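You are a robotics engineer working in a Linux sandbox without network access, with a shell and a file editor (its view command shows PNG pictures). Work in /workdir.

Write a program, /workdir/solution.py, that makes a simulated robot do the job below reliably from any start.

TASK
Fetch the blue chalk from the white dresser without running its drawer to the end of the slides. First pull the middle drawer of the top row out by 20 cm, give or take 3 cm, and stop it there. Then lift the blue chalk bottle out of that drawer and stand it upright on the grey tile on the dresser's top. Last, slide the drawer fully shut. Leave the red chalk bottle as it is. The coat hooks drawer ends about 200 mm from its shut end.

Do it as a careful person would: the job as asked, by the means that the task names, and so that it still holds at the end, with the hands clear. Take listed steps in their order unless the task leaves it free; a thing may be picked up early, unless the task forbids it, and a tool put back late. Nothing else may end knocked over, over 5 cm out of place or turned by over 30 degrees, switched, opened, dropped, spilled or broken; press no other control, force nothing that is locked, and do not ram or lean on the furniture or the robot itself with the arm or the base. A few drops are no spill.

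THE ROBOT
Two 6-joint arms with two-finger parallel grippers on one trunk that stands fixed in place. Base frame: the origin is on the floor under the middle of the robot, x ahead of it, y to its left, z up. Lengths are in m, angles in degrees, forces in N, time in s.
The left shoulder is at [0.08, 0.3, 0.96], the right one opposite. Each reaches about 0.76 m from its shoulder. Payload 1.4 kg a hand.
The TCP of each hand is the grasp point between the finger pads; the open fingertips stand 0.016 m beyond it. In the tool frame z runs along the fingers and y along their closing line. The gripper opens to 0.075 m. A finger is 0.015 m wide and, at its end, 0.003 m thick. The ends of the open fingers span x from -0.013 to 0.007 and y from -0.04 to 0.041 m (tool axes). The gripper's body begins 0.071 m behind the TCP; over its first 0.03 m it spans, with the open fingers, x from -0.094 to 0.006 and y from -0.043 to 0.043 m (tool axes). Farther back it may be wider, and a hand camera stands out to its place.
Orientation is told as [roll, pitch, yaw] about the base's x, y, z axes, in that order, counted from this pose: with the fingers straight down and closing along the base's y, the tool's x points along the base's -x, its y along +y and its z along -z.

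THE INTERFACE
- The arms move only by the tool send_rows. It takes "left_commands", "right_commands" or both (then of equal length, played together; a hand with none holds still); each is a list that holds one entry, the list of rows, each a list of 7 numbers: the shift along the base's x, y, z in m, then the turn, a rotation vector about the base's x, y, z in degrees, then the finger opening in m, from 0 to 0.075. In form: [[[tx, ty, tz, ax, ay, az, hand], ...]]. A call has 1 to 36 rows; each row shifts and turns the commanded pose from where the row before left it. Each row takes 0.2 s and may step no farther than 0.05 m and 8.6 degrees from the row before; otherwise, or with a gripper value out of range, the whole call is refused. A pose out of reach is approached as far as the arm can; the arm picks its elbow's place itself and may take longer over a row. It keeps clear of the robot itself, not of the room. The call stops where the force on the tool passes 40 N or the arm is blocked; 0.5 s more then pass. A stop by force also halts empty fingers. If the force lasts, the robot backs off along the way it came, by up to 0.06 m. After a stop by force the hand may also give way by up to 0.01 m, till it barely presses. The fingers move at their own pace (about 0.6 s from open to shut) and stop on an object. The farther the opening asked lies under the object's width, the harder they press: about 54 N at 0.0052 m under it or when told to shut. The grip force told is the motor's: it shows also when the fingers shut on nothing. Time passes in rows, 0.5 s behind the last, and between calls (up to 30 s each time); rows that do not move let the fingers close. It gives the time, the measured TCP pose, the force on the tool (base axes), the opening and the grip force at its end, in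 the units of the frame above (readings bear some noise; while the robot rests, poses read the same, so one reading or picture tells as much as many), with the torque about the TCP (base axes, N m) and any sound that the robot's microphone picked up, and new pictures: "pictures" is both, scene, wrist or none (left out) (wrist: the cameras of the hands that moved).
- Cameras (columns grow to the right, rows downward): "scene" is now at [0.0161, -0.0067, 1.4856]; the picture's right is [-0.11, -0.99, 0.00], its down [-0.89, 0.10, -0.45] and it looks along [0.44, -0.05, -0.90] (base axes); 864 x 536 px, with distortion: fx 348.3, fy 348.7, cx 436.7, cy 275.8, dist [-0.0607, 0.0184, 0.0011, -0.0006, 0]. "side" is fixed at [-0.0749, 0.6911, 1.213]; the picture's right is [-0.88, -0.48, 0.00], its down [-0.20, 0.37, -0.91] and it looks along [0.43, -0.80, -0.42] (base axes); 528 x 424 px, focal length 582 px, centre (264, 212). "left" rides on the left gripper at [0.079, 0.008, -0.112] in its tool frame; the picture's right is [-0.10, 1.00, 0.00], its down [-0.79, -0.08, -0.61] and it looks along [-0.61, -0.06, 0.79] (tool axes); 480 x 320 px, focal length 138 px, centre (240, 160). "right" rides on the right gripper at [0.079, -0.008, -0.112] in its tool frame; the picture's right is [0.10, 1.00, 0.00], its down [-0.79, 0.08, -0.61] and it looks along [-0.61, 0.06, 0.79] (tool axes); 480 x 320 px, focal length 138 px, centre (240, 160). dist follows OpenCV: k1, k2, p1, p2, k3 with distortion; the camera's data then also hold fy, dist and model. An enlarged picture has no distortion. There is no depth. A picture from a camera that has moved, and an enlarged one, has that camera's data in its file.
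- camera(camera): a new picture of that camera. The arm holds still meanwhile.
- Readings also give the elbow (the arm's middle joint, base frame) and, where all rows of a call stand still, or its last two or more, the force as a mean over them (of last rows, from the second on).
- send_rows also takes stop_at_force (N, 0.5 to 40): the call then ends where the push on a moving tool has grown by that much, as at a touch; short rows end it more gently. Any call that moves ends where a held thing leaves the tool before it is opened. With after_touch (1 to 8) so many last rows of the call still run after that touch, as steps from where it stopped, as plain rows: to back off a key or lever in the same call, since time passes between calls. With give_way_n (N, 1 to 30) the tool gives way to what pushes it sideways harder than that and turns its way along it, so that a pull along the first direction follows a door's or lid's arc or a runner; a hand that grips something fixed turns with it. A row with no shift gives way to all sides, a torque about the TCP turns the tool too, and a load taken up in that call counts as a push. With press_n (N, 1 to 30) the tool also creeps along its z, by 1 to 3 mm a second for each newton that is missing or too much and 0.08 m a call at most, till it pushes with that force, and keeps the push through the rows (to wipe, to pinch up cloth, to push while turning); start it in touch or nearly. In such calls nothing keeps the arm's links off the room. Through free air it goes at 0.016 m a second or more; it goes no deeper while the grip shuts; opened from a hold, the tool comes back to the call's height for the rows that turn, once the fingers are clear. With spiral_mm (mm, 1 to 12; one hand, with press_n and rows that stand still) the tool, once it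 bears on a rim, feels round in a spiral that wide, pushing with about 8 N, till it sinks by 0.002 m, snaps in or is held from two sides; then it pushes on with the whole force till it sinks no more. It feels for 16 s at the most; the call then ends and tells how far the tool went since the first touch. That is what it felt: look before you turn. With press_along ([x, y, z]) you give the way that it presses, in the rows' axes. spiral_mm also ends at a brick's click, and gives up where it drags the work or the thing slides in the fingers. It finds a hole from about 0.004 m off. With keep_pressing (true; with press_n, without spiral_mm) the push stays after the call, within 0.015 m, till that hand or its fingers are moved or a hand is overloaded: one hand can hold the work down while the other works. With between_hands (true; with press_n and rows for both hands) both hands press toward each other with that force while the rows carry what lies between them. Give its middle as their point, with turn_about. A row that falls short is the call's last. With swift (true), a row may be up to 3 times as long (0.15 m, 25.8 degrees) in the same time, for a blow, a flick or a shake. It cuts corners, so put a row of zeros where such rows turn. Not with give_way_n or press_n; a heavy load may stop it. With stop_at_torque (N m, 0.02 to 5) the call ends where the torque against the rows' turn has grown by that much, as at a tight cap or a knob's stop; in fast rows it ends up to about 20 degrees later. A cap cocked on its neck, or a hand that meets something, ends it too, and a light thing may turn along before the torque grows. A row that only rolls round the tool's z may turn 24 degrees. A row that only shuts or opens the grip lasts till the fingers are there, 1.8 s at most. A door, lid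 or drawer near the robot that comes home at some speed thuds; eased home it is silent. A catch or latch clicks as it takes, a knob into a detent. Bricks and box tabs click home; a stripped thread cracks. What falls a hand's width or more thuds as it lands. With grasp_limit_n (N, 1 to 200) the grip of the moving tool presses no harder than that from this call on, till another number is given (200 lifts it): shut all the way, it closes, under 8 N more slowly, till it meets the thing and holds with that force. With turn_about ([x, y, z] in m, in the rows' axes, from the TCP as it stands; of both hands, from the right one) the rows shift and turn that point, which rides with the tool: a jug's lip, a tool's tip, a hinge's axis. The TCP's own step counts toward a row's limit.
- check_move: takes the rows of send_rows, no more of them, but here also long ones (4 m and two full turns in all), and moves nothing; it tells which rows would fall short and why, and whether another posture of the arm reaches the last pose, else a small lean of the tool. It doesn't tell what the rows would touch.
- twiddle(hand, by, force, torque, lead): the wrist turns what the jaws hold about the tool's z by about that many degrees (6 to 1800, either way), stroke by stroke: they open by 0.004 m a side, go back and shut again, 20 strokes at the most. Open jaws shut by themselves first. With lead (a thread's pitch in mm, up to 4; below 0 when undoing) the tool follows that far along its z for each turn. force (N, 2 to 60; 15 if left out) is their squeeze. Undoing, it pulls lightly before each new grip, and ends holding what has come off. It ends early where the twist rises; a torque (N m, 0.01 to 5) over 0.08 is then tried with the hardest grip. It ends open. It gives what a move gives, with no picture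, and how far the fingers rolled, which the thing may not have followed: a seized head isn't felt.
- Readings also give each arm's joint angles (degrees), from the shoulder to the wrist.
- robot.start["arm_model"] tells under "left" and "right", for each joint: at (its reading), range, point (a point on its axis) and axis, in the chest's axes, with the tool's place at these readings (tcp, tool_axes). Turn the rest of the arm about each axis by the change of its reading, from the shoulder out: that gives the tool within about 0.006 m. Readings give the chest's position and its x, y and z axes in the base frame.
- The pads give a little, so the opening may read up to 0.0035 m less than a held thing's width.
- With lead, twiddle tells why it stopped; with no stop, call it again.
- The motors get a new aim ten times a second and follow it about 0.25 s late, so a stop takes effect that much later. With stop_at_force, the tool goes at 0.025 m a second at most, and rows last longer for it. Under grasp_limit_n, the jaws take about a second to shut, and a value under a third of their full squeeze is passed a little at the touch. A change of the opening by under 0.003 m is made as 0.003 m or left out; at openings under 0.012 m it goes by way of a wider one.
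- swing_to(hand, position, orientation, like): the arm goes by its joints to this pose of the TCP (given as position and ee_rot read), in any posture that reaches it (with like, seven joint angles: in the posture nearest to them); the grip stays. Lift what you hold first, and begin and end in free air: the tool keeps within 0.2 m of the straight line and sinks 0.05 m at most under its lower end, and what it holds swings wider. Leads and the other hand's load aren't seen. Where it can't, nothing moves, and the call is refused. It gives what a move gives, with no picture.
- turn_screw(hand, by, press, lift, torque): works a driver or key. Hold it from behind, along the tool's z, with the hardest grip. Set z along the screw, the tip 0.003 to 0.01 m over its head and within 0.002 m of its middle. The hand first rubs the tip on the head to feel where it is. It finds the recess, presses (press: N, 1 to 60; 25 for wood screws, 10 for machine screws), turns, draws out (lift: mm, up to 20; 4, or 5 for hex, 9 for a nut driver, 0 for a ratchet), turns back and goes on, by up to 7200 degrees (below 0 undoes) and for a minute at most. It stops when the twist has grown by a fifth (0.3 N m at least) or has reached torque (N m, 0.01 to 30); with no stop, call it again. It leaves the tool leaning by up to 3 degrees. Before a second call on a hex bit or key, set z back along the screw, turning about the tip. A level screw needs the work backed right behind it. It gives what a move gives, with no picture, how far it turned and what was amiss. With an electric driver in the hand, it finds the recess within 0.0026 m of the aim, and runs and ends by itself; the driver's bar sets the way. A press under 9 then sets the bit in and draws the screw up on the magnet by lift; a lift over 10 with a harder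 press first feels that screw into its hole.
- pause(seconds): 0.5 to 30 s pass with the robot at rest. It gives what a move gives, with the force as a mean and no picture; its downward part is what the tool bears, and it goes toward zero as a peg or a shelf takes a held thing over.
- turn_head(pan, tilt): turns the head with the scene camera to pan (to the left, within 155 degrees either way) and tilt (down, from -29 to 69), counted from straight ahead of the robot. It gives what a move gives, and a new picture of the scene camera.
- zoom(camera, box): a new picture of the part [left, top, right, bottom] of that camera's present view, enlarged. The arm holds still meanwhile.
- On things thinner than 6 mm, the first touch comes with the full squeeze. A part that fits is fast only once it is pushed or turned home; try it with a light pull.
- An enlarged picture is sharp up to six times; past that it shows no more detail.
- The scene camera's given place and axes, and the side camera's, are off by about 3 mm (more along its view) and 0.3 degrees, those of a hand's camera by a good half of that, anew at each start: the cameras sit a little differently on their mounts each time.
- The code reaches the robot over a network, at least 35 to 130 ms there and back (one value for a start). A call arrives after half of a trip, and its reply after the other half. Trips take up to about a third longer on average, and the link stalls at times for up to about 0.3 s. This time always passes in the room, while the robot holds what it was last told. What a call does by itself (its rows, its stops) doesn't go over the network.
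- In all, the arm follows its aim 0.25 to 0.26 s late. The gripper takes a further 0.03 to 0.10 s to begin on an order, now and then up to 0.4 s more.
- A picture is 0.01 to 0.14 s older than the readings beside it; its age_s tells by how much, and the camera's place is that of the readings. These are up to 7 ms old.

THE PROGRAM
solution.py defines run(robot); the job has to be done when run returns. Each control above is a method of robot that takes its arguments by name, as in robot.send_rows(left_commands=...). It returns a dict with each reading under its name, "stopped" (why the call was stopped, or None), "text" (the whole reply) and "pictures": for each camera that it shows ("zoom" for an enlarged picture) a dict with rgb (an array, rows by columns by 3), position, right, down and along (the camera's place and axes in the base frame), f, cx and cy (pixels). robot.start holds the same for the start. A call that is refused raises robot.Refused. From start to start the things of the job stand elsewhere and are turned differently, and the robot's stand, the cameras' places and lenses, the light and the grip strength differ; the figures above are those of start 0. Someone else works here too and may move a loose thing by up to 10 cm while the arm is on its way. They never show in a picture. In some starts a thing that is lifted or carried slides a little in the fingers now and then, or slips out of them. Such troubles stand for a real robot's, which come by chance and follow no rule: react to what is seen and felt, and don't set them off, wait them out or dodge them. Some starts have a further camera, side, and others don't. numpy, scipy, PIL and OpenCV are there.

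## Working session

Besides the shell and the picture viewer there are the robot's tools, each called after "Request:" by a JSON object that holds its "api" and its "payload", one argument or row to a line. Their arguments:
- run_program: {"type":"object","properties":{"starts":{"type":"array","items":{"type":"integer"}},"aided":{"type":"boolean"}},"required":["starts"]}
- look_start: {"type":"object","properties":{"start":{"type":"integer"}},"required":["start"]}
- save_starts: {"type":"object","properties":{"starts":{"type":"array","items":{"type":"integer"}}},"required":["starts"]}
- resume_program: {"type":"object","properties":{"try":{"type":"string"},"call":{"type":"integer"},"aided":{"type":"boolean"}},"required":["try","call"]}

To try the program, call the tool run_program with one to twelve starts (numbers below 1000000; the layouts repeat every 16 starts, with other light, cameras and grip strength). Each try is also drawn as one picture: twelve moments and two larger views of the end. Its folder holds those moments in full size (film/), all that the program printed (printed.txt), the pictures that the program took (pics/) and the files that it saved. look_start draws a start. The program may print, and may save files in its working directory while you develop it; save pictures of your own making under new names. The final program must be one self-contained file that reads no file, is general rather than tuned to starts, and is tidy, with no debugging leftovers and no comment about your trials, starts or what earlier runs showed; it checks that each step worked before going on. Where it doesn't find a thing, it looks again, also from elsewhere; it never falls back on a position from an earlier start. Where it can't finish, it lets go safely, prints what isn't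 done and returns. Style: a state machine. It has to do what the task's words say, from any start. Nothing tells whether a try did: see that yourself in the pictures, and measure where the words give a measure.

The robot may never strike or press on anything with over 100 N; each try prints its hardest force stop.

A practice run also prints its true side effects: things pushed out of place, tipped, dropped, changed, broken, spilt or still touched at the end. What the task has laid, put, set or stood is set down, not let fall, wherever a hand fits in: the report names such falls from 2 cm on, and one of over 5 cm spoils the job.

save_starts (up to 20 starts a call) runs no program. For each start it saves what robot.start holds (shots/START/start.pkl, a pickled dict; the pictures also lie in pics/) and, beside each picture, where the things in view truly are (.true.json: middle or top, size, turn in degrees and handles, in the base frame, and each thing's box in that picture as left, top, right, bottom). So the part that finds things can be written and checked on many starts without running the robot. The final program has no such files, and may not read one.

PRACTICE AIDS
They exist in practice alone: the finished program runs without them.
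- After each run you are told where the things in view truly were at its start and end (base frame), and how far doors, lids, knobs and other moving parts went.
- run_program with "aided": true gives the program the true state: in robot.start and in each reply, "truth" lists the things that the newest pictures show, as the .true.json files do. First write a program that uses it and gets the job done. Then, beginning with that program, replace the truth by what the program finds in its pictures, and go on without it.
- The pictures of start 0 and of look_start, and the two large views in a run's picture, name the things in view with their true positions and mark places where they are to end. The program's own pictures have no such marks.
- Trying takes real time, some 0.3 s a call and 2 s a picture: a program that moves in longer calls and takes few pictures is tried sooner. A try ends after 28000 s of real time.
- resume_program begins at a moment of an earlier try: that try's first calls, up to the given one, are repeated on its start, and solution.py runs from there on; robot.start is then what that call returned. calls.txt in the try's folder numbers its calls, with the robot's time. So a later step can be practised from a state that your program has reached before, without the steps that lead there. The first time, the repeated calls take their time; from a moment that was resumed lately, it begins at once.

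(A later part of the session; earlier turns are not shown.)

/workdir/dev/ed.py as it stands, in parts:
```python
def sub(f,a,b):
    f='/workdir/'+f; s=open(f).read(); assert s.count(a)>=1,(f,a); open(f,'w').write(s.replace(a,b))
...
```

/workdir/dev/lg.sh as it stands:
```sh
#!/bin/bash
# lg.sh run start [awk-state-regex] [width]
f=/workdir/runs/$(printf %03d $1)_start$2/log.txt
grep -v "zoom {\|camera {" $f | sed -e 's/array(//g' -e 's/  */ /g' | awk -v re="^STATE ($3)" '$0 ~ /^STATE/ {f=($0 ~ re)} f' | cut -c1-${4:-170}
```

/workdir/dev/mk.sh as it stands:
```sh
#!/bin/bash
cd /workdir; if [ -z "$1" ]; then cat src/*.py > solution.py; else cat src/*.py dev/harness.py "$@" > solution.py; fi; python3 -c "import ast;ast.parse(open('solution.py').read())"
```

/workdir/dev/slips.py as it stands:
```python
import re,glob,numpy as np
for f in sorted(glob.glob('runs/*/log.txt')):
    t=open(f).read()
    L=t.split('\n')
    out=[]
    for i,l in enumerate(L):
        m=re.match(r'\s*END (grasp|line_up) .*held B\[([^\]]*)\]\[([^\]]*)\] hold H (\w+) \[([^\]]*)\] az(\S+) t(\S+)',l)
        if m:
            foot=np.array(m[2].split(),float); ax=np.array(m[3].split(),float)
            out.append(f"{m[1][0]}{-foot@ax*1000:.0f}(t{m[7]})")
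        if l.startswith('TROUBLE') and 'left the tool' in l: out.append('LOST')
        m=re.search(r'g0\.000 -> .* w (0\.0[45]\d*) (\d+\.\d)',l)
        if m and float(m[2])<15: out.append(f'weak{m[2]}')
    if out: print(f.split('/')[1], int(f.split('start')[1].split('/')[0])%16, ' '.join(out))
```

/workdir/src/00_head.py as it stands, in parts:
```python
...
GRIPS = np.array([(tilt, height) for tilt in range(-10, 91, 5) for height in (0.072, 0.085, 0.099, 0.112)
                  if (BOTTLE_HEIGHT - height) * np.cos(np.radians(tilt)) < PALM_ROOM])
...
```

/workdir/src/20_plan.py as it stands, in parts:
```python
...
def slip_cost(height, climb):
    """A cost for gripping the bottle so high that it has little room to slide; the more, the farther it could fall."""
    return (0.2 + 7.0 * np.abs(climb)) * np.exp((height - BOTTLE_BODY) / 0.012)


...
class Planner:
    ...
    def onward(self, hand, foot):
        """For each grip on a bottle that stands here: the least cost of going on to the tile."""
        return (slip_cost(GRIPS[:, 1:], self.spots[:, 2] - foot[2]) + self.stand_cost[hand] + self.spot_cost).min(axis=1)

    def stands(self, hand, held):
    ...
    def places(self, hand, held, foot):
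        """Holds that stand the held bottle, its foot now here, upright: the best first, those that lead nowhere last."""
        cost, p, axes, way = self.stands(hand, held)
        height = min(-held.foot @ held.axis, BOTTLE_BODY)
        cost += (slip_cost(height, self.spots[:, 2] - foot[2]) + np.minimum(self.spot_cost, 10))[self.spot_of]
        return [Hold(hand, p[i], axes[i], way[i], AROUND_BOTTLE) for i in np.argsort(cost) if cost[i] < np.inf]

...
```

Request:
{"api": "run_program", "payload": {
  "starts": [231,247,226,229,238,230,228,236,233,239]
}}

```text
start 231: the program ran to its end; ended at 199 s after 140 calls; force stops 0; side effects: none; picture: runs/032_start231/film.png
truly, at the start (base frame, m): coat hooks drawer middle [0.747, -0.05, 0.645], slid to 0.0 (shut 0.0, open 0.32); floor tile middle [0.683, 0.035, 0.844], turned 24.0 degrees; paint tin middle [0.711, 0.371, 0.901], turned -92.0 degrees; wood filler tub middle [0.71, 0.512, 0.882], turned -88.0 degrees; wall tile middle [0.696, -0.528, 0.85], turned -89.0 degrees; wall tile middle [0.696, -0.53, 0.864], turned -91.0 degrees; wall tile middle [0.696, -0.529, 0.843], turned -90.0 degrees; chalk bottle middle [0.77, -0.23, 0.92], turned -90.0 degrees; wall tile middle [0.696, -0.531, 0.857], turned -91.0 degrees; rosettes drawer middle [0.747, 0.386, 0.645], slid to 0.0 (shut 0.0, open 0.32); paint tin middle [0.834, 0.37, 0.901], turned -86.0 degrees
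truly, at the end (base frame, m): coat hooks drawer middle [0.747, -0.05, 0.645], slid to -0.0 (shut 0.0, open 0.32); chalk bottle middle [0.688, 0.031, 0.929], turned 6.0 degrees; floor tile middle [0.683, 0.035, 0.844], turned 24.0 degrees
truly, parts that move: coat hooks drawer slides from 0 (shut) to 320 (open) mm: 0 at the start, 0 to 214.9 on the way, -0 at the end; rosettes drawer slides from 0 (shut) to 320 (open) mm: 0 at the start, 0 to 0 on the way, 0 at the end; spare drawer slides from 0 (shut) to 320 (open) mm: 0 at the start, 0 to 0 on the way, 0 at the end
Done: the blue chalk stands on the tile and the drawer is shut.

start 247: the program ran to its end; ended at 188 s after 133 calls; force stops 0; side effects: none; picture: runs/032_start247/film.png
truly, at the start (base frame, m): coat hooks drawer middle [0.747, -0.05, 0.645], slid to 0.0 (shut 0.0, open 0.32); floor tile middle [0.683, 0.035, 0.844], turned 24.0 degrees; paint tin middle [0.711, 0.371, 0.901], turned -92.0 degrees; wall tile middle [0.696, -0.528, 0.85], turned -89.0 degrees; wall tile middle [0.696, -0.53, 0.864], turned -91.0 degrees; chalk bottle middle [0.77, -0.23, 0.92], turned -90.0 degrees; wood filler tub middle [0.71, 0.512, 0.882], turned -88.0 degrees; wall tile middle [0.696, -0.529, 0.843], turned -90.0 degrees; wall tile middle [0.696, -0.531, 0.857], turned -91.0 degrees; rosettes drawer middle [0.747, 0.386, 0.645], slid to 0.0 (shut 0.0, open 0.32); paint tin middle [0.834, 0.37, 0.901], turned -86.0 degrees
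truly, at the end (base frame, m): coat hooks drawer middle [0.747, -0.05, 0.645], slid to -0.0 (shut 0.0, open 0.32); chalk bottle middle [0.685, 0.035, 0.929], turned 8.0 degrees; floor tile middle [0.683, 0.035, 0.844], turned 24.0 degrees
truly, parts that move: coat hooks drawer slides from 0 (shut) to 320 (open) mm: 0 at the start, 0 to 216.6 on the way, -0 at the end; rosettes drawer slides from 0 (shut) to 320 (open) mm: 0 at the start, 0 to 0 on the way, 0 at the end; spare drawer slides from 0 (shut) to 320 (open) mm: 0 at the start, 0 to 0 on the way, 0 at the end
Done: the blue chalk stands on the tile and the drawer is shut.

start 226: the program ran to its end; ended at 289 s after 203 calls; force stops 0; side effects: none; picture: runs/032_start226/film.png
truly, at the start (base frame, m): coat hooks drawer middle [0.697, 0.0, 0.645], slid to 0.0 (shut 0.0, open 0.32); floor tile middle [0.658, 0.041, 0.844], turned -24.0 degrees; chalk bottle middle [0.669, -0.22, 0.92], turned -90.0 degrees; paint tin middle [0.661, 0.421, 0.901], turned -92.0 degrees; wall tile middle [0.646, -0.478, 0.85], turned -89.0 degrees; wall tile middle [0.646, -0.48, 0.864], turned -91.0 degrees; wall tile middle [0.646, -0.481, 0.857], turned -91.0 degrees; wall tile middle [0.646, -0.479, 0.843], turned -90.0 degrees; wood filler tub middle [0.66, 0.562, 0.882], turned -88.0 degrees; wall tile middle [0.736, -0.479, 0.857], turned -94.0 degrees; wall tile middle [0.735, -0.481, 0.864], turned -89.0 degrees; wall tile middle [0.736, -0.478, 0.85], turned -87.0 degrees; wall tile middle [0.736, -0.482, 0.843], turned -94.0 degrees; bulbs drawer middle [0.697, -0.436, 0.645], slid to 0.0 (shut 0.0, open 0.32); paint tin middle [0.784, 0.42, 0.901], turned -86.0 degrees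; rosettes drawer middle [0.697, 0.436, 0.645], slid to 0.0 (shut 0.0, open 0.32)
truly, at the end (base frame, m): coat hooks drawer middle [0.697, 0.0, 0.645], slid to 0.0 (shut 0.0, open 0.32); chalk bottle middle [0.657, 0.04, 0.929], turned 139.0 degrees; floor tile middle [0.658, 0.041, 0.844], turned -24.0 degrees; wall tile middle [0.646, -0.48, 0.864], turned -91.0 degrees; wall tile middle [0.646, -0.481, 0.857], turned -91.0 degrees; wall tile middle [0.646, -0.478, 0.85], turned -89.0 degrees; wall tile middle [0.646, -0.479, 0.843], turned -90.0 degrees; paint tin middle [0.661, 0.421, 0.901], turned -92.0 degrees; wood filler tub middle [0.66, 0.562, 0.882], turned -88.0 degrees
truly, parts that move: coat hooks drawer slides from 0 (shut) to 320 (open) mm: 0 at the start, 0 to 214.9 on the way, 0 at the end; bulbs drawer slides from 0 (shut) to 320 (open) mm: 0 at the start, 0 to 0 on the way, 0 at the end; rosettes drawer slides from 0 (shut) to 320 (open) mm: 0 at the start, 0 to 0 on the way, 0 at the end; spare drawer slides from 0 (shut) to 320 (open) mm: 0 at the start, 0 to 0 on the way, 0 at the end
carry: the right arm was stopped: stopped in row 4 (right hand): the held thing left the tool; the commanded pose is now the measured one
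Done: the blue chalk stands on the tile and the drawer is shut.

start 229: the program ran to its end; ended at 257 s after 188 calls; force stops 0; side effects: none; picture: runs/032_start229/film.png
truly, at the start (base frame, m): coat hooks drawer middle [0.697, 0.0, 0.645], slid to 0.0 (shut 0.0, open 0.32); floor tile middle [0.715, -0.122, 0.844], turned 163.0 degrees; paint tin middle [0.661, 0.421, 0.901], turned -92.0 degrees; wall tile middle [0.646, -0.478, 0.85], turned -89.0 degrees; wall tile middle [0.646, -0.48, 0.864], turned -91.0 degrees; wall tile middle [0.646, -0.481, 0.857], turned -91.0 degrees; wall tile middle [0.646, -0.479, 0.843], turned -90.0 degrees; chalk bottle middle [0.72, -0.362, 0.92], turned -90.0 degrees; wood filler tub middle [0.66, 0.562, 0.882], turned -88.0 degrees; wall tile middle [0.736, -0.479, 0.857], turned -94.0 degrees; wall tile middle [0.735, -0.481, 0.864], turned -89.0 degrees; wall tile middle [0.736, -0.478, 0.85], turned -87.0 degrees; wall tile middle [0.736, -0.482, 0.843], turned -94.0 degrees; paint tin middle [0.784, 0.42, 0.901], turned -86.0 degrees; bulbs drawer middle [0.697, -0.436, 0.645], slid to 0.0 (shut 0.0, open 0.32); rosettes drawer middle [0.697, 0.436, 0.645], slid to 0.0 (shut 0.0, open 0.32)
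truly, at the end (base frame, m): coat hooks drawer middle [0.697, 0.0, 0.645], slid to -0.0 (shut 0.0, open 0.32); chalk bottle middle [0.719, -0.119, 0.929], turned 48.0 degrees; floor tile middle [0.715, -0.122, 0.844], turned 163.0 degrees; wall tile middle [0.646, -0.48, 0.864], turned -91.0 degrees; wall tile middle [0.646, -0.481, 0.857], turned -91.0 degrees; wall tile middle [0.646, -0.478, 0.85], turned -89.0 degrees; wall tile middle [0.646, -0.479, 0.843], turned -90.0 degrees; paint tin middle [0.661, 0.421, 0.901], turned -92.0 degrees; wood filler tub middle [0.66, 0.562, 0.882], turned -88.0 degrees
truly, parts that move: coat hooks drawer slides from 0 (shut) to 320 (open) mm: 0 at the start, 0 to 210.6 on the way, -0 at the end; bulbs drawer slides from 0 (shut) to 320 (open) mm: 0 at the start, 0 to 0 on the way, 0 at the end; rosettes drawer slides from 0 (shut) to 320 (open) mm: 0 at the start, 0 to 0 on the way, 0 at the end; spare drawer slides from 0 (shut) to 320 (open) mm: 0 at the start, 0 to 0 on the way, 0 at the end
Done: the blue chalk stands on the tile and the drawer is shut.

start 238: the program ran to its end; ended at 257 s after 183 calls; force stops 0; side effects: none; picture: runs/032_start238/film.png
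truly, at the start (base frame, m): coat hooks drawer middle [0.747, -0.05, 0.645], slid to 0.0 (shut 0.0, open 0.32); floor tile middle [0.751, -0.083, 0.844], turned 101.0 degrees; paint tin middle [0.711, 0.371, 0.901], turned -92.0 degrees; chalk bottle middle [0.77, -0.306, 0.92], turned -90.0 degrees; wall tile middle [0.696, -0.528, 0.85], turned -89.0 degrees; wall tile middle [0.696, -0.53, 0.864], turned -91.0 degrees; wall tile middle [0.696, -0.529, 0.843], turned -90.0 degrees; wall tile middle [0.696, -0.531, 0.857], turned -91.0 degrees; wood filler tub middle [0.71, 0.512, 0.882], turned -88.0 degrees; rosettes drawer middle [0.747, 0.386, 0.645], slid to 0.0 (shut 0.0, open 0.32); paint tin middle [0.834, 0.37, 0.901], turned -86.0 degrees
truly, at the end (base frame, m): coat hooks drawer middle [0.747, -0.05, 0.645], slid to 0.0 (shut 0.0, open 0.32); chalk bottle middle [0.748, -0.083, 0.929], turned -38.0 degrees; floor tile middle [0.751, -0.083, 0.844], turned 101.0 degrees
truly, parts that move: coat hooks drawer slides from 0 (shut) to 320 (open) mm: 0 at the start, 0 to 217.2 on the way, 0 at the end; rosettes drawer slides from 0 (shut) to 320 (open) mm: 0 at the start, 0 to 0 on the way, 0 at the end; spare drawer slides from 0 (shut) to 320 (open) mm: 0 at the start, 0 to 0 on the way, 0 at the end
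Done: the blue chalk stands on the tile and the drawer is shut.

start 230: the program ran to its end; ended at 329 s after 244 calls; force stops 0; side effects: none; picture: runs/032_start230/film.png
truly, at the start (base frame, m): coat hooks drawer middle [0.647, -0.05, 0.645], slid to 0.0 (shut 0.0, open 0.32); floor tile middle [0.74, 0.024, 0.844], turned -155.0 degrees; paint tin middle [0.611, 0.371, 0.901], turned -92.0 degrees; wood filler tub middle [0.61, 0.512, 0.882], turned -88.0 degrees; wall tile middle [0.596, -0.528, 0.85], turned -89.0 degrees; wall tile middle [0.596, -0.53, 0.864], turned -91.0 degrees; wall tile middle [0.596, -0.529, 0.843], turned -90.0 degrees; wall tile middle [0.596, -0.531, 0.857], turned -91.0 degrees; paint tin middle [0.734, 0.37, 0.901], turned -86.0 degrees; rosettes drawer middle [0.647, 0.386, 0.645], slid to 0.0 (shut 0.0, open 0.32); wall tile middle [0.685, -0.531, 0.864], turned -89.0 degrees; bulbs drawer middle [0.647, -0.486, 0.645], slid to 0.0 (shut 0.0, open 0.32); wood filler tub middle [0.729, 0.512, 0.882], turned -86.0 degrees
truly, at the end (base frame, m): coat hooks drawer middle [0.647, -0.05, 0.645], slid to -0.0 (shut 0.0, open 0.32); chalk bottle middle [0.735, 0.024, 0.929], turned -31.0 degrees; floor tile middle [0.74, 0.024, 0.844], turned -155.0 degrees; wall tile middle [0.596, -0.53, 0.864], turned -91.0 degrees; wall tile middle [0.596, -0.531, 0.857], turned -91.0 degrees; wall tile middle [0.596, -0.528, 0.85], turned -89.0 degrees; wood filler tub middle [0.61, 0.512, 0.882], turned -88.0 degrees; wall tile middle [0.596, -0.529, 0.843], turned -90.0 degrees; paint tin middle [0.611, 0.371, 0.901], turned -92.0 degrees
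truly, parts that move: coat hooks drawer slides from 0 (shut) to 320 (open) mm: 0 at the start, 0 to 216.5 on the way, -0 at the end; rosettes drawer slides from 0 (shut) to 320 (open) mm: 0 at the start, 0 to 0 on the way, 0 at the end; bulbs drawer slides from 0 (shut) to 320 (open) mm: 0 at the start, 0 to 0 on the way, 0 at the end; spare drawer slides from 0 (shut) to 320 (open) mm: 0 at the start, 0 to 0 on the way, 0 at the end
Done: the blue chalk stands on the tile and the drawer is shut.

start 228: the program ran to its end; ended at 210 s after 143 calls; force stops 0; side effects: none; picture: runs/032_start228/film.png
truly, at the start (base frame, m): coat hooks drawer middle [0.697, 0.05, 0.645], slid to 0.0 (shut 0.0, open 0.32); floor tile middle [0.693, 0.251, 0.844], turned 119.0 degrees; wall tile middle [0.646, -0.43, 0.864], turned -91.0 degrees; wall tile middle [0.646, -0.428, 0.85], turned -89.0 degrees; wall tile middle [0.646, -0.431, 0.857], turned -91.0 degrees; wall tile middle [0.646, -0.429, 0.843], turned -90.0 degrees; paint tin middle [0.661, 0.471, 0.901], turned -92.0 degrees; wall tile middle [0.735, -0.431, 0.864], turned -89.0 degrees; wall tile middle [0.736, -0.429, 0.857], turned -94.0 degrees; wall tile middle [0.736, -0.428, 0.85], turned -87.0 degrees; wall tile middle [0.736, -0.432, 0.843], turned -94.0 degrees; bulbs drawer middle [0.697, -0.386, 0.645], slid to 0.0 (shut 0.0, open 0.32); wood filler tub middle [0.66, 0.612, 0.882], turned -88.0 degrees; chalk bottle middle [0.72, -0.034, 0.92], turned -90.0 degrees; paint tin middle [0.784, 0.47, 0.901], turned -86.0 degrees; rosettes drawer middle [0.697, 0.486, 0.645], slid to 0.0 (shut 0.0, open 0.32)
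truly, at the end (base frame, m): coat hooks drawer middle [0.697, 0.05, 0.645], slid to -0.0 (shut 0.0, open 0.32); chalk bottle middle [0.694, 0.255, 0.929], turned 117.0 degrees; floor tile middle [0.693, 0.251, 0.844], turned 119.0 degrees; wall tile middle [0.646, -0.43, 0.864], turned -91.0 degrees; paint tin middle [0.661, 0.471, 0.901], turned -92.0 degrees; wall tile middle [0.646, -0.431, 0.857], turned -91.0 degrees; wall tile middle [0.646, -0.428, 0.85], turned -89.0 degrees; wall tile middle [0.646, -0.429, 0.843], turned -90.0 degrees; wood filler tub middle [0.66, 0.612, 0.882], turned -88.0 degrees
truly, parts that move: coat hooks drawer slides from 0 (shut) to 320 (open) mm: 0 at the start, 0 to 210.5 on the way, -0 at the end; bulbs drawer slides from 0 (shut) to 320 (open) mm: 0 at the start, 0 to 0 on the way, 0 at the end; rosettes drawer slides from 0 (shut) to 320 (open) mm: 0 at the start, 0 to 0 on the way, 0 at the end; spare drawer slides from 0 (shut) to 320 (open) mm: 0 at the start, 0 to 0 on the way, 0 at the end
Done: the blue chalk stands on the tile and the drawer is shut.

start 236: the program ran to its end; ended at 252 s after 180 calls; force stops 0; side effects: none; picture: runs/032_start236/film.png
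truly, at the start (base frame, m): coat hooks drawer middle [0.747, 0.05, 0.645], slid to 0.0 (shut 0.0, open 0.32); floor tile middle [0.655, 0.222, 0.844], turned -79.0 degrees; wall tile middle [0.696, -0.43, 0.864], turned -91.0 degrees; wall tile middle [0.696, -0.428, 0.85], turned -89.0 degrees; wall tile middle [0.696, -0.431, 0.857], turned -91.0 degrees; wall tile middle [0.696, -0.429, 0.843], turned -90.0 degrees; paint tin middle [0.711, 0.471, 0.901], turned -92.0 degrees; wall tile middle [0.785, -0.431, 0.864], turned -89.0 degrees; wall tile middle [0.786, -0.429, 0.857], turned -94.0 degrees; wall tile middle [0.786, -0.428, 0.85], turned -87.0 degrees; wall tile middle [0.786, -0.432, 0.843], turned -94.0 degrees; chalk bottle middle [0.77, -0.125, 0.92], turned -90.0 degrees; bulbs drawer middle [0.747, -0.386, 0.645], slid to 0.0 (shut 0.0, open 0.32); wood filler tub middle [0.71, 0.612, 0.882], turned -88.0 degrees
truly, at the end (base frame, m): coat hooks drawer middle [0.747, 0.05, 0.645], slid to -0.0 (shut 0.0, open 0.32); chalk bottle middle [0.66, 0.22, 0.929], turned -53.0 degrees; floor tile middle [0.655, 0.222, 0.844], turned -79.0 degrees
truly, parts that move: coat hooks drawer slides from 0 (shut) to 320 (open) mm: 0 at the start, 0 to 213.6 on the way, -0 at the end; bulbs drawer slides from 0 (shut) to 320 (open) mm: 0 at the start, 0 to 0 on the way, 0 at the end; spare drawer slides from 0 (shut) to 320 (open) mm: 0 at the start, 0 to 0 on the way, 0 at the end; rosettes drawer slides from 0 (shut) to 320 (open) mm: 0 at the start, 0 to 0 on the way, 0 at the end
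Done: the blue chalk stands on the tile and the drawer is shut.

start 233: the program ran to its end; ended at 278 s after 191 calls; force stops 0; side effects: none; picture: runs/032_start233/film.png
truly, at the start (base frame, m): coat hooks drawer middle [0.697, 0.0, 0.645], slid to 0.0 (shut 0.0, open 0.32); floor tile middle [0.766, 0.02, 0.844], turned 176.0 degrees; paint tin middle [0.661, 0.421, 0.901], turned -92.0 degrees; wall tile middle [0.646, -0.478, 0.85], turned -89.0 degrees; wall tile middle [0.646, -0.48, 0.864], turned -91.0 degrees; wall tile middle [0.646, -0.481, 0.857], turned -91.0 degrees; wall tile middle [0.646, -0.479, 0.843], turned -90.0 degrees; chalk bottle middle [0.72, -0.173, 0.92], turned -90.0 degrees; wood filler tub middle [0.66, 0.562, 0.882], turned -88.0 degrees; wall tile middle [0.736, -0.479, 0.857], turned -94.0 degrees; wall tile middle [0.735, -0.481, 0.864], turned -89.0 degrees; wall tile middle [0.736, -0.478, 0.85], turned -87.0 degrees; wall tile middle [0.736, -0.482, 0.843], turned -94.0 degrees; bulbs drawer middle [0.697, -0.436, 0.645], slid to 0.0 (shut 0.0, open 0.32); paint tin middle [0.784, 0.42, 0.901], turned -86.0 degrees; rosettes drawer middle [0.697, 0.436, 0.645], slid to 0.0 (shut 0.0, open 0.32)
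truly, at the end (base frame, m): coat hooks drawer middle [0.697, 0.0, 0.645], slid to 0.0 (shut 0.0, open 0.32); chalk bottle middle [0.742, 0.028, 0.929], turned 130.0 degrees; floor tile middle [0.766, 0.02, 0.844], turned 176.0 degrees; wall tile middle [0.646, -0.48, 0.864], turned -91.0 degrees; wall tile middle [0.646, -0.481, 0.857], turned -91.0 degrees; wall tile middle [0.646, -0.478, 0.85], turned -89.0 degrees; wall tile middle [0.646, -0.479, 0.843], turned -90.0 degrees; paint tin middle [0.661, 0.421, 0.901], turned -92.0 degrees; wood filler tub middle [0.66, 0.562, 0.882], turned -88.0 degrees
truly, parts that move: coat hooks drawer slides from 0 (shut) to 320 (open) mm: 0 at the start, 0 to 212.2 on the way, 0 at the end; bulbs drawer slides from 0 (shut) to 320 (open) mm: 0 at the start, 0 to 0 on the way, 0 at the end; rosettes drawer slides from 0 (shut) to 320 (open) mm: 0 at the start, 0 to 0 on the way, 0 at the end; spare drawer slides from 0 (shut) to 320 (open) mm: 0 at the start, 0 to 0 on the way, 0 at the end
Done: the blue chalk stands on the tile and the drawer is shut.

start 239: the program ran to its end; ended at 335 s after 246 calls; force stops 0; side effects: none; picture: runs/032_start239/film.png
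truly, at the start (base frame, m): coat hooks drawer middle [0.647, 0.0, 0.645], slid to 0.0 (shut 0.0, open 0.32); floor tile middle [0.741, -0.009, 0.844], turned -113.0 degrees; paint tin middle [0.611, 0.421, 0.901], turned -92.0 degrees; wall tile middle [0.596, -0.478, 0.85], turned -89.0 degrees; wall tile middle [0.596, -0.48, 0.864], turned -91.0 degrees; wall tile middle [0.596, -0.481, 0.857], turned -91.0 degrees; wall tile middle [0.596, -0.479, 0.843], turned -90.0 degrees; wood filler tub middle [0.61, 0.562, 0.882], turned -88.0 degrees; wall tile middle [0.686, -0.479, 0.857], turned -94.0 degrees; wall tile middle [0.685, -0.481, 0.864], turned -89.0 degrees; wall tile middle [0.686, -0.478, 0.85], turned -87.0 degrees; wall tile middle [0.686, -0.482, 0.843], turned -94.0 degrees; paint tin middle [0.734, 0.42, 0.901], turned -86.0 degrees; bulbs drawer middle [0.647, -0.436, 0.645], slid to 0.0 (shut 0.0, open 0.32); rosettes drawer middle [0.647, 0.436, 0.645], slid to 0.0 (shut 0.0, open 0.32); wood filler tub middle [0.729, 0.562, 0.882], turned -86.0 degrees
truly, at the end (base frame, m): coat hooks drawer middle [0.647, 0.0, 0.645], slid to -0.0 (shut 0.0, open 0.32); chalk bottle middle [0.737, -0.006, 0.929], turned -150.0 degrees; floor tile middle [0.741, -0.009, 0.844], turned -113.0 degrees; paint tin middle [0.611, 0.421, 0.901], turned -92.0 degrees; wall tile middle [0.596, -0.48, 0.864], turned -91.0 degrees; wall tile middle [0.596, -0.481, 0.857], turned -91.0 degrees; wall tile middle [0.596, -0.478, 0.85], turned -89.0 degrees; wall tile middle [0.596, -0.479, 0.843], turned -90.0 degrees; wood filler tub middle [0.61, 0.562, 0.882], turned -88.0 degrees
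truly, parts that move: coat hooks drawer slides from 0 (shut) to 320 (open) mm: 0 at the start, 0 to 213.8 on the way, -0 at the end; bulbs drawer slides from 0 (shut) to 320 (open) mm: 0 at the start, 0 to 0 on the way, 0 at the end; rosettes drawer slides from 0 (shut) to 320 (open) mm: 0 at the start, 0 to 0 on the way, 0 at the end; spare drawer slides from 0 (shut) to 320 (open) mm: 0 at the start, 0 to 0 on the way, 0 at the end
Done: the blue chalk stands on the tile and the drawer is shut.
```

```bash
cd /workdir; python3 dev/slips.py | grep ^032; cat dev/lean.py; grep -c "leant" runs/032*/log.txt; grep -h TROUBLE runs/032*/log.txt; dev/lg.sh 32 226 'carry' 230 | head -40
```

```text
032_start226 2 g104(t57) LOST g76(t59) l77(t59)
032_start228 4 g103(t48) l102(t48)
032_start229 5 g104(t53) l100(t54) g91(t66) l90(t67)
032_start230 6 g90(t53) l89(t54) g102(t73) l102(t73)
032_start231 7 g103(t61) l103(t62)
032_start233 9 g75(t53) l75(t53) g102(t78) l104(t78)
032_start236 12 g75(t48) l75(t49) g78(t67) l78(t67)
032_start238 14 g103(t56) l109(t56) g103(t75) l102(t75)
032_start239 15 g71(t47) l71(t46) g105(t73) l105(t74)
032_start247 7 g103(t61) l106(t62)
import sys; sys.path.insert(0,'/workdir/dev')
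from off import *
import glob, os
# every call in which a link leant on something
for f in sorted(glob.glob('/workdir/runs/*/log.txt')):
    ls=[l for l in open(f) if 'leant on' in l]
    if ls:
        import re
        print(f.split('/')[-2], len(ls), sorted(set(re.findall(r'the \w+ ([\w ]+?) leant on [\w ]+, up to (\d+) N',' '.join(ls)))))
runs/032_start226/log.txt:0
runs/032_start228/log.txt:0
runs/032_start229/log.txt:0
runs/032_start230/log.txt:0
runs/032_start231/log.txt:0
runs/032_start233/log.txt:0
runs/032_start236/log.txt:0
runs/032_start238/log.txt:0
runs/032_start239/log.txt:0
runs/032_start247/log.txt:0
TROUBLE carry the right arm was stopped: stopped in row 4 (right hand): the held thing left the tool; the commanded pose is now the measured one
STATE carry cpu6
 [74] t97.2 r n4 d[ 0. -0. 12.] a[ 0. -0. 0.] g0.000 -> [0.4377, 0.0493, 0.7345] [-7.5, -57.8, 104.5] lag [-1. 2. 3.] F [1.8, 0.8, 0.0] w 0.035 0.1 stopped in row 4 (right hand): the held thing left the tool; the commanded pose is
 [75] t98.3 r n5 d[11. 10. 20.] a[ 3. -3. 1.] g0.000 -> [0.4377, 0.0484, 0.7346] [-6.9, -57.9, 103.9] lag [11. 11. 20.] F [-0.5, -0.2, 0.6] w 0.022 33.0 stopped in row 1 (right hand): the held thing left the tool; the commanded po
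TROUBLE carry the right arm was stopped: stopped in row 4 (right hand): the held thing left the tool; the commanded pose is now the measured one
STATE carry cpu11
 [107] t144.8 r n4 d[ 0. -0. 12.] a[ 0. 0. -3.] g0.000 -> [0.4514, 0.0539, 0.6943] [-5.6, -60.3, 91.1] lag [11. 12. 21.] F [3.5, 0.6, -6.3] w 0.0508 33.4 
 [108] t146.8 r n7 d[ 4. -4. 87.] a[ 0. 1. -10.] g0.000 -> [0.458, 0.0514, 0.7809] [-5.0, -60.4, 80.7] lag [ 9. 11. 21.] F [3.4, 1.2, -5.5] w 0.0508 33.1 
 [109] t149.0 r n8 d[ 43. -9. 167.] a[ 1. 1. -25.] g0.000 -> [0.4995, 0.0472, 0.9475] [-3.1, -59.6, 54.8] lag [10. 6. 22.] F [-3.0, -1.4, -4.1] w 0.0508 33.3 
 [110] t151.2 r n8 d[148. -11. 20.] a[ 3. 1. -22.] g0.000 -> [0.6501, 0.0398, 0.9725] [0.2, -60.6, 29.8] lag [ 8. 2. 17.] F [-13.5, -7.1, -6.5] w 0.0508 33.8 
 END carry opening 0.2144 bottle None held B[0.0657 0.003 0.0389][-0.854 0.003 -0.52 ] hold H right [0.648 0.039 0.925] az30 t59 way58 T[0.6519 0.0441 0.849 ] err [([ 3.9, 2. , -1.7]), [-0.6, 1.4, 0.3]))]
```

```bash
cd /workdir; grep -h -E "^STATE|END (grasp|line_up|set_down|survey)" runs/032_start239/log.txt | cut -c1-250
```

```text
STATE find_dresser cpu1
STATE grip_drawer cpu1
STATE slide cpu2
STATE leave_drawer cpu2
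STATE check_drawer cpu2
STATE grip_drawer cpu2
STATE slide cpu3
STATE leave_drawer cpu3
STATE check_drawer cpu3
STATE survey cpu3
  END survey opening 0.2144 bottle B[ 0.4383 -0.004   0.593 ][-0.  0.  1.] held None hold None T[ 0.7369 -0.0003  0.849 ] err []
STATE grasp cpu4
  END grasp opening 0.2144 bottle None held B[0.0519 0.     0.0479][-0.724 -0.002 -0.69 ] hold H left [ 0.438 -0.004  0.665] az-60 t47 way50 T[ 0.7369 -0.0003  0.849 ] err [(array([5.4, 7.7, 1.6]), array([-2.1,  2.1,  2.4]))]
STATE carry cpu8
STATE line_up cpu8
  END line_up opening 0.2144 bottle None held B[0.0524 0.     0.0485][-0.724 -0.002 -0.69 ] hold H left [0.56  0.254 0.911] az-5 t46 way58 T[ 0.7369 -0.0003  0.849 ] err [(array([2.5, 5.6, 1.9]), array([-2.1,  2.1,  2.4]))]
STATE set_down cpu9
  END set_down opening 0.2144 bottle B[0.5692 0.2557 0.84  ][0. 0. 1.] held None hold None T[ 0.7369 -0.0003  0.849 ] err []
STATE survey cpu9
  END survey opening 0.2144 bottle B[0.568  0.2562 0.84  ][ 0. -0.  1.] held None hold None T[ 0.7369 -0.0003  0.849 ] err []
STATE grasp cpu9
  END grasp opening 0.2144 bottle None held B[0.1012 0.0003 0.0274][-0.961  0.003 -0.276] hold H left [0.568 0.256 0.943] az-5 t73 way75 T[ 0.7369 -0.0003  0.849 ] err [(array([4.8, 8.5, 1. ]), array([-2.3,  0.5,  2.2]))]
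STATE carry cpu13
STATE line_up cpu13
  END line_up opening 0.2144 bottle None held B[0.1013 0.0003 0.0274][-0.961  0.003 -0.276] hold H left [0.725 0.004 0.954] az-24 t74 way58 T[ 0.7369 -0.0003  0.849 ] err [(array([ 5.6,  8.7, -0.5]), array([-2.4,  0.5,  2.2]))]
STATE set_down cpu14
  END set_down opening 0.2144 bottle B[ 0.7378 -0.0013  0.849 ][0. 0. 1.] held None hold None T[ 0.7369 -0.0003  0.849 ] err []
STATE survey cpu14
  END survey opening 0.2144 bottle B[ 0.736  -0.0004  0.849 ][ 0. -0.  1.] held None hold None T[ 0.737  -0.0043  0.849 ] err []
STATE grip_drawer cpu15
STATE slide cpu15
STATE leave_drawer cpu16
STATE check_drawer cpu16
STATE grip_drawer cpu16
STATE push_shut cpu16
STATE leave_drawer cpu16
STATE check_drawer cpu17
STATE survey cpu17
  END survey opening 0.0001 bottle B[ 0.736  -0.0003  0.849 ][ 0. -0.  1.] held None hold None T[ 0.7369 -0.0003  0.849 ] err []
STATE finish cpu18
```

```bash
cd /workdir; cat > dev/e30.py <<'EOF'
import sys; sys.path.insert(0,'/workdir/dev')
from ed import *
sub(P,'''        return (slip_cost(GRIPS[:, 1:], self.spots[:, 2] - foot[2]) + self.stand_cost[hand] + self.spot_cost).min(axis=1)
''','''        carrying = slip_cost(GRIPS[:, 1:], self.spots[:, 2] - foot[2])
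        return (carrying + self.stand_cost[hand] + self.spot_cost).min(axis=1)
''')
sub(P,'''"""Holds that stand the held bottle, its foot now here, upright: the best first, those that lead nowhere last."""''',
'''"""Holds that stand the held bottle, whose foot is now here: the best first, those that lead nowhere last."""''')
EOF
python3 dev/e30.py; awk 'length>120{print FILENAME": "FNR": "length}' src/*.py; sed -n '30,45p;188,272p' src/20_plan.py; cd dev; sed -i 's/Pool(4)/Pool(2)/' q12.py; export OMP_NUM_THREADS=1; time timeout 560 python3 q12.py
```

```text
    return resample(p, axes, np.linspace(0, 1, int(np.clip(path_run(p, axes)[-1] / spacing, 4, most))))


def risk(slack, gap):
    """A cost for having little joint travel (degrees) or room (m) to spare; infinite with none."""
    cost = np.exp(-np.abs(gap) / 0.009) + np.exp(-np.abs(gap) / 0.003) + 0.2 * np.exp(-np.abs(slack) / 6)
    return np.where((slack > 0) & (gap > 0), cost, np.inf)


def slip_cost(height, climb):
    """A cost for gripping the bottle so high that it has little room to slide; the more, the farther it could fall."""
    return (0.2 + 7.0 * np.abs(climb)) * np.exp((height - BOTTLE_BODY) / 0.012)


class Checker:
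    """Tells how much room one arm has, with what it carries, and finds paths for it."""
class Planner:
    """Chooses how to take the bottle and where to stand it.

    A grip that fits into the drawer may be too steep to reach the tile, or too near the bottle's shoulder
    for a long lift. Then the bottle is first stood where there is more room, in the drawer or on the top,
    and taken again with a better grip.
    """

    def __init__(self, hands, room):
        self.checkers = {hand: Checker(hand.arm, room, AROUND_BOTTLE) for hand in hands}
        tile = room.tile
        offsets = np.arange(0, TILE_HALF - BOTTLE_RADIUS, 0.007)
        toward = [level(bearing(hand.arm.base - tile.middle)) for hand in hands]
        on_tile = np.vstack([tile.middle + np.outer(offsets, direction) for direction in toward])
        depth, side = grid(TOP_EDGE + np.array([0.05, 0.075]), np.arange(-0.45, 0.46, 0.05))
        on_top = room.world(np.c_[depth, side, TOP_Z + 0 * side])
        clear = np.minimum(np.minimum(depth - TOP_EDGE, -tile.margin(on_top)), room.room_on_top(on_top) - 0.02)
        on_top, clear = on_top[clear > 0.04], clear[clear > 0.04]
        depth, side = grid(FRONT_INSIDE - room.opening + np.array([0.1, 0.125]), [-0.03, 0.03])
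        self.spots = np.vstack([on_tile, on_top, room.world(np.c_[depth, side, FLOOR_Z + 0 * side])])
        margin = np.r_[TILE_HALF - np.linalg.norm(on_tile - tile.middle, axis=1), clear, TILE_HALF + 0 * side]
        own_cost = np.exp((BOTTLE_RADIUS - margin) / 0.012)

        swings = [np.arange(-120, 121, 15) if spot[2] < TOP_Z else [0, -20, 20, -40, 40] for spot in self.spots]
        self.spot_of = np.repeat(np.arange(len(swings)), [len(s) for s in swings])
        self.swing = np.concatenate(swings)
        self.stand_cost = {hand: np.full((len(GRIPS), len(self.spots)), np.inf) for hand in hands}
        for hand, table in self.stand_cost.items():
            for row, (tilt, height) in zip(table, GRIPS):
                held = Bottle(np.zeros(3), UP).in_tool(height * UP, level_jaws(0.0, tilt))
                np.minimum.at(row, self.spot_of, self.stands(hand, held)[0])

        final = np.arange(len(self.spots)) < len(on_tile)
        self.spot_cost = np.where(final, own_cost, np.inf)
        for _ in range(2):
            again = [table + np.column_stack([self.onward(hand, spot) for spot in self.spots])
                     for hand, table in self.stand_cost.items()]
            self.spot_cost = own_cost + np.where(final, 0, REGRASP_COST + np.vstack(again).min(axis=0))

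    def onward(self, hand, foot):
        """For each grip on a bottle that stands here: the least cost of going on to the tile."""
        carrying = slip_cost(GRIPS[:, 1:], self.spots[:, 2] - foot[2])
        return (carrying + self.stand_cost[hand] + self.spot_cost).min(axis=1)

    def stands(self, hand, held):
        """Costs, poses and ways out for standing a held bottle upright, for each spot and swing."""
        checker, spots = self.checkers[hand], self.spots[self.spot_of]
        tilt = np.degrees(np.arctan2(-held.axis[0], -held.axis[2]))
        axes = level_jaws(bearing(spots - checker.arm.base) + self.swing, tilt)
        p = spots - axes @ held.foot
        cost, way = checker.holds(p, axes, UP, detail=2)
        return cost + 0.0004 * np.abs(self.swing), p, axes, way

    def places(self, hand, held, foot):
        """Holds that stand the held bottle, whose foot is now here: the best first, those that lead nowhere last."""
        cost, p, axes, way = self.stands(hand, held)
        height = min(-held.foot @ held.axis, BOTTLE_BODY)
        cost += (slip_cost(height, self.spots[:, 2] - foot[2]) + np.minimum(self.spot_cost, 10))[self.spot_of]
        return [Hold(hand, p[i], axes[i], way[i], AROUND_BOTTLE) for i in np.argsort(cost) if cost[i] < np.inf]

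    def grasps(self, bottle):
        """Holds on the bottle that lead on to the tile, the best first; the search is finer around the best."""
        row, azimuth = grid(range(len(GRIPS)), np.arange(0, 360, 7.5))
        row = row.astype(int)
        finer = np.column_stack(grid([0], [-2.5, 0, 2.5], [-1.5, 0, 1.5], [-0.004, 0, 0.004]))
        found = []
        for hand in self.checkers:
            grips = np.c_[self.onward(hand, bottle.foot)[row], azimuth, GRIPS[row]]
            best = np.argsort(self.takes(hand, bottle, grips)[0])[:25]
            cost, p, axes, way = self.takes(hand, bottle, np.vstack([grips, *(grips[best, None] + finer)]))
            usable = np.flatnonzero(cost < np.inf)
            found += [(cost[i], Hold(hand, p[i], axes[i], way[i], AROUND_BOTTLE)) for i in usable]
        return [hold for _, hold in sorted(found, key=lambda entry: entry[0])]

    def takes(self, hand, bottle, grips):
        """Costs, poses and ways in for grips on the bottle, given as: cost from there on, azimuth, tilt, height."""
        checker, (onward, azimuth, tilt, height) = self.checkers[hand], grips.T
        fits = (height <= GRIPS[:, 1].max()) & ((BOTTLE_HEIGHT - height) * np.cos(np.radians(tilt)) < PALM_ROOM)
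        p, axes = bottle.at(height), bottle.frame() @ level_jaws(azimuth, tilt)
        cost, way = checker.holds(p, axes, bottle.axis, detail=4)
        cramped = 0.5 * np.exp(-np.abs(checker.arm.solve(p, axes)[0]) / 4)  # no joint travel is left for corrections
        sideways = 0.03 * np.abs(axes[..., 1] @ unit(bottle.foot - checker.arm.base))
        return np.where(fits, cost + onward + cramped + sideways, np.inf), p, axes, way
Counter({('ok', 2): 62, ('ok', 1): 54, ('ok', 3): 4})
real	4m28.778s
user	8m33.410s
sys	0m3.877s
```

View /workdir/runs/032_start226/film.png

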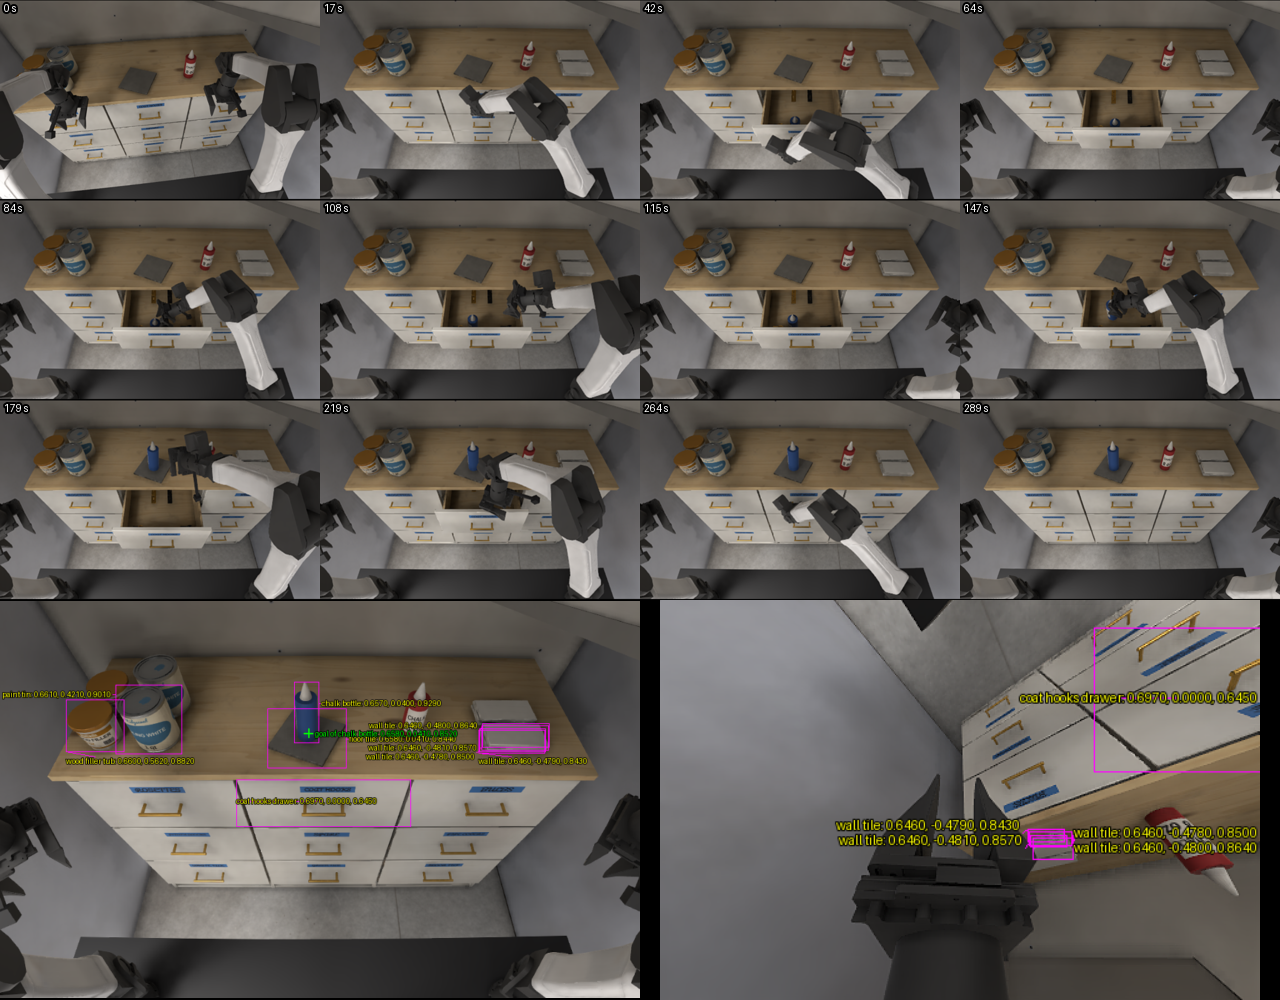

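```bash
cd /workdir; dev/mk.sh; md5sum solution.py; wc -l solution.py; cp -r src dev/src_033; python3 -m pyflakes solution.py 2>&1 | head; grep -n -E "open\(|pickle|truth|GRIP_COST" solution.py
```

```text
bac8a0a4a76ab39c0c96293cf802320c  solution.py
1597 solution.py
python3.13: No module named pyflakes
```

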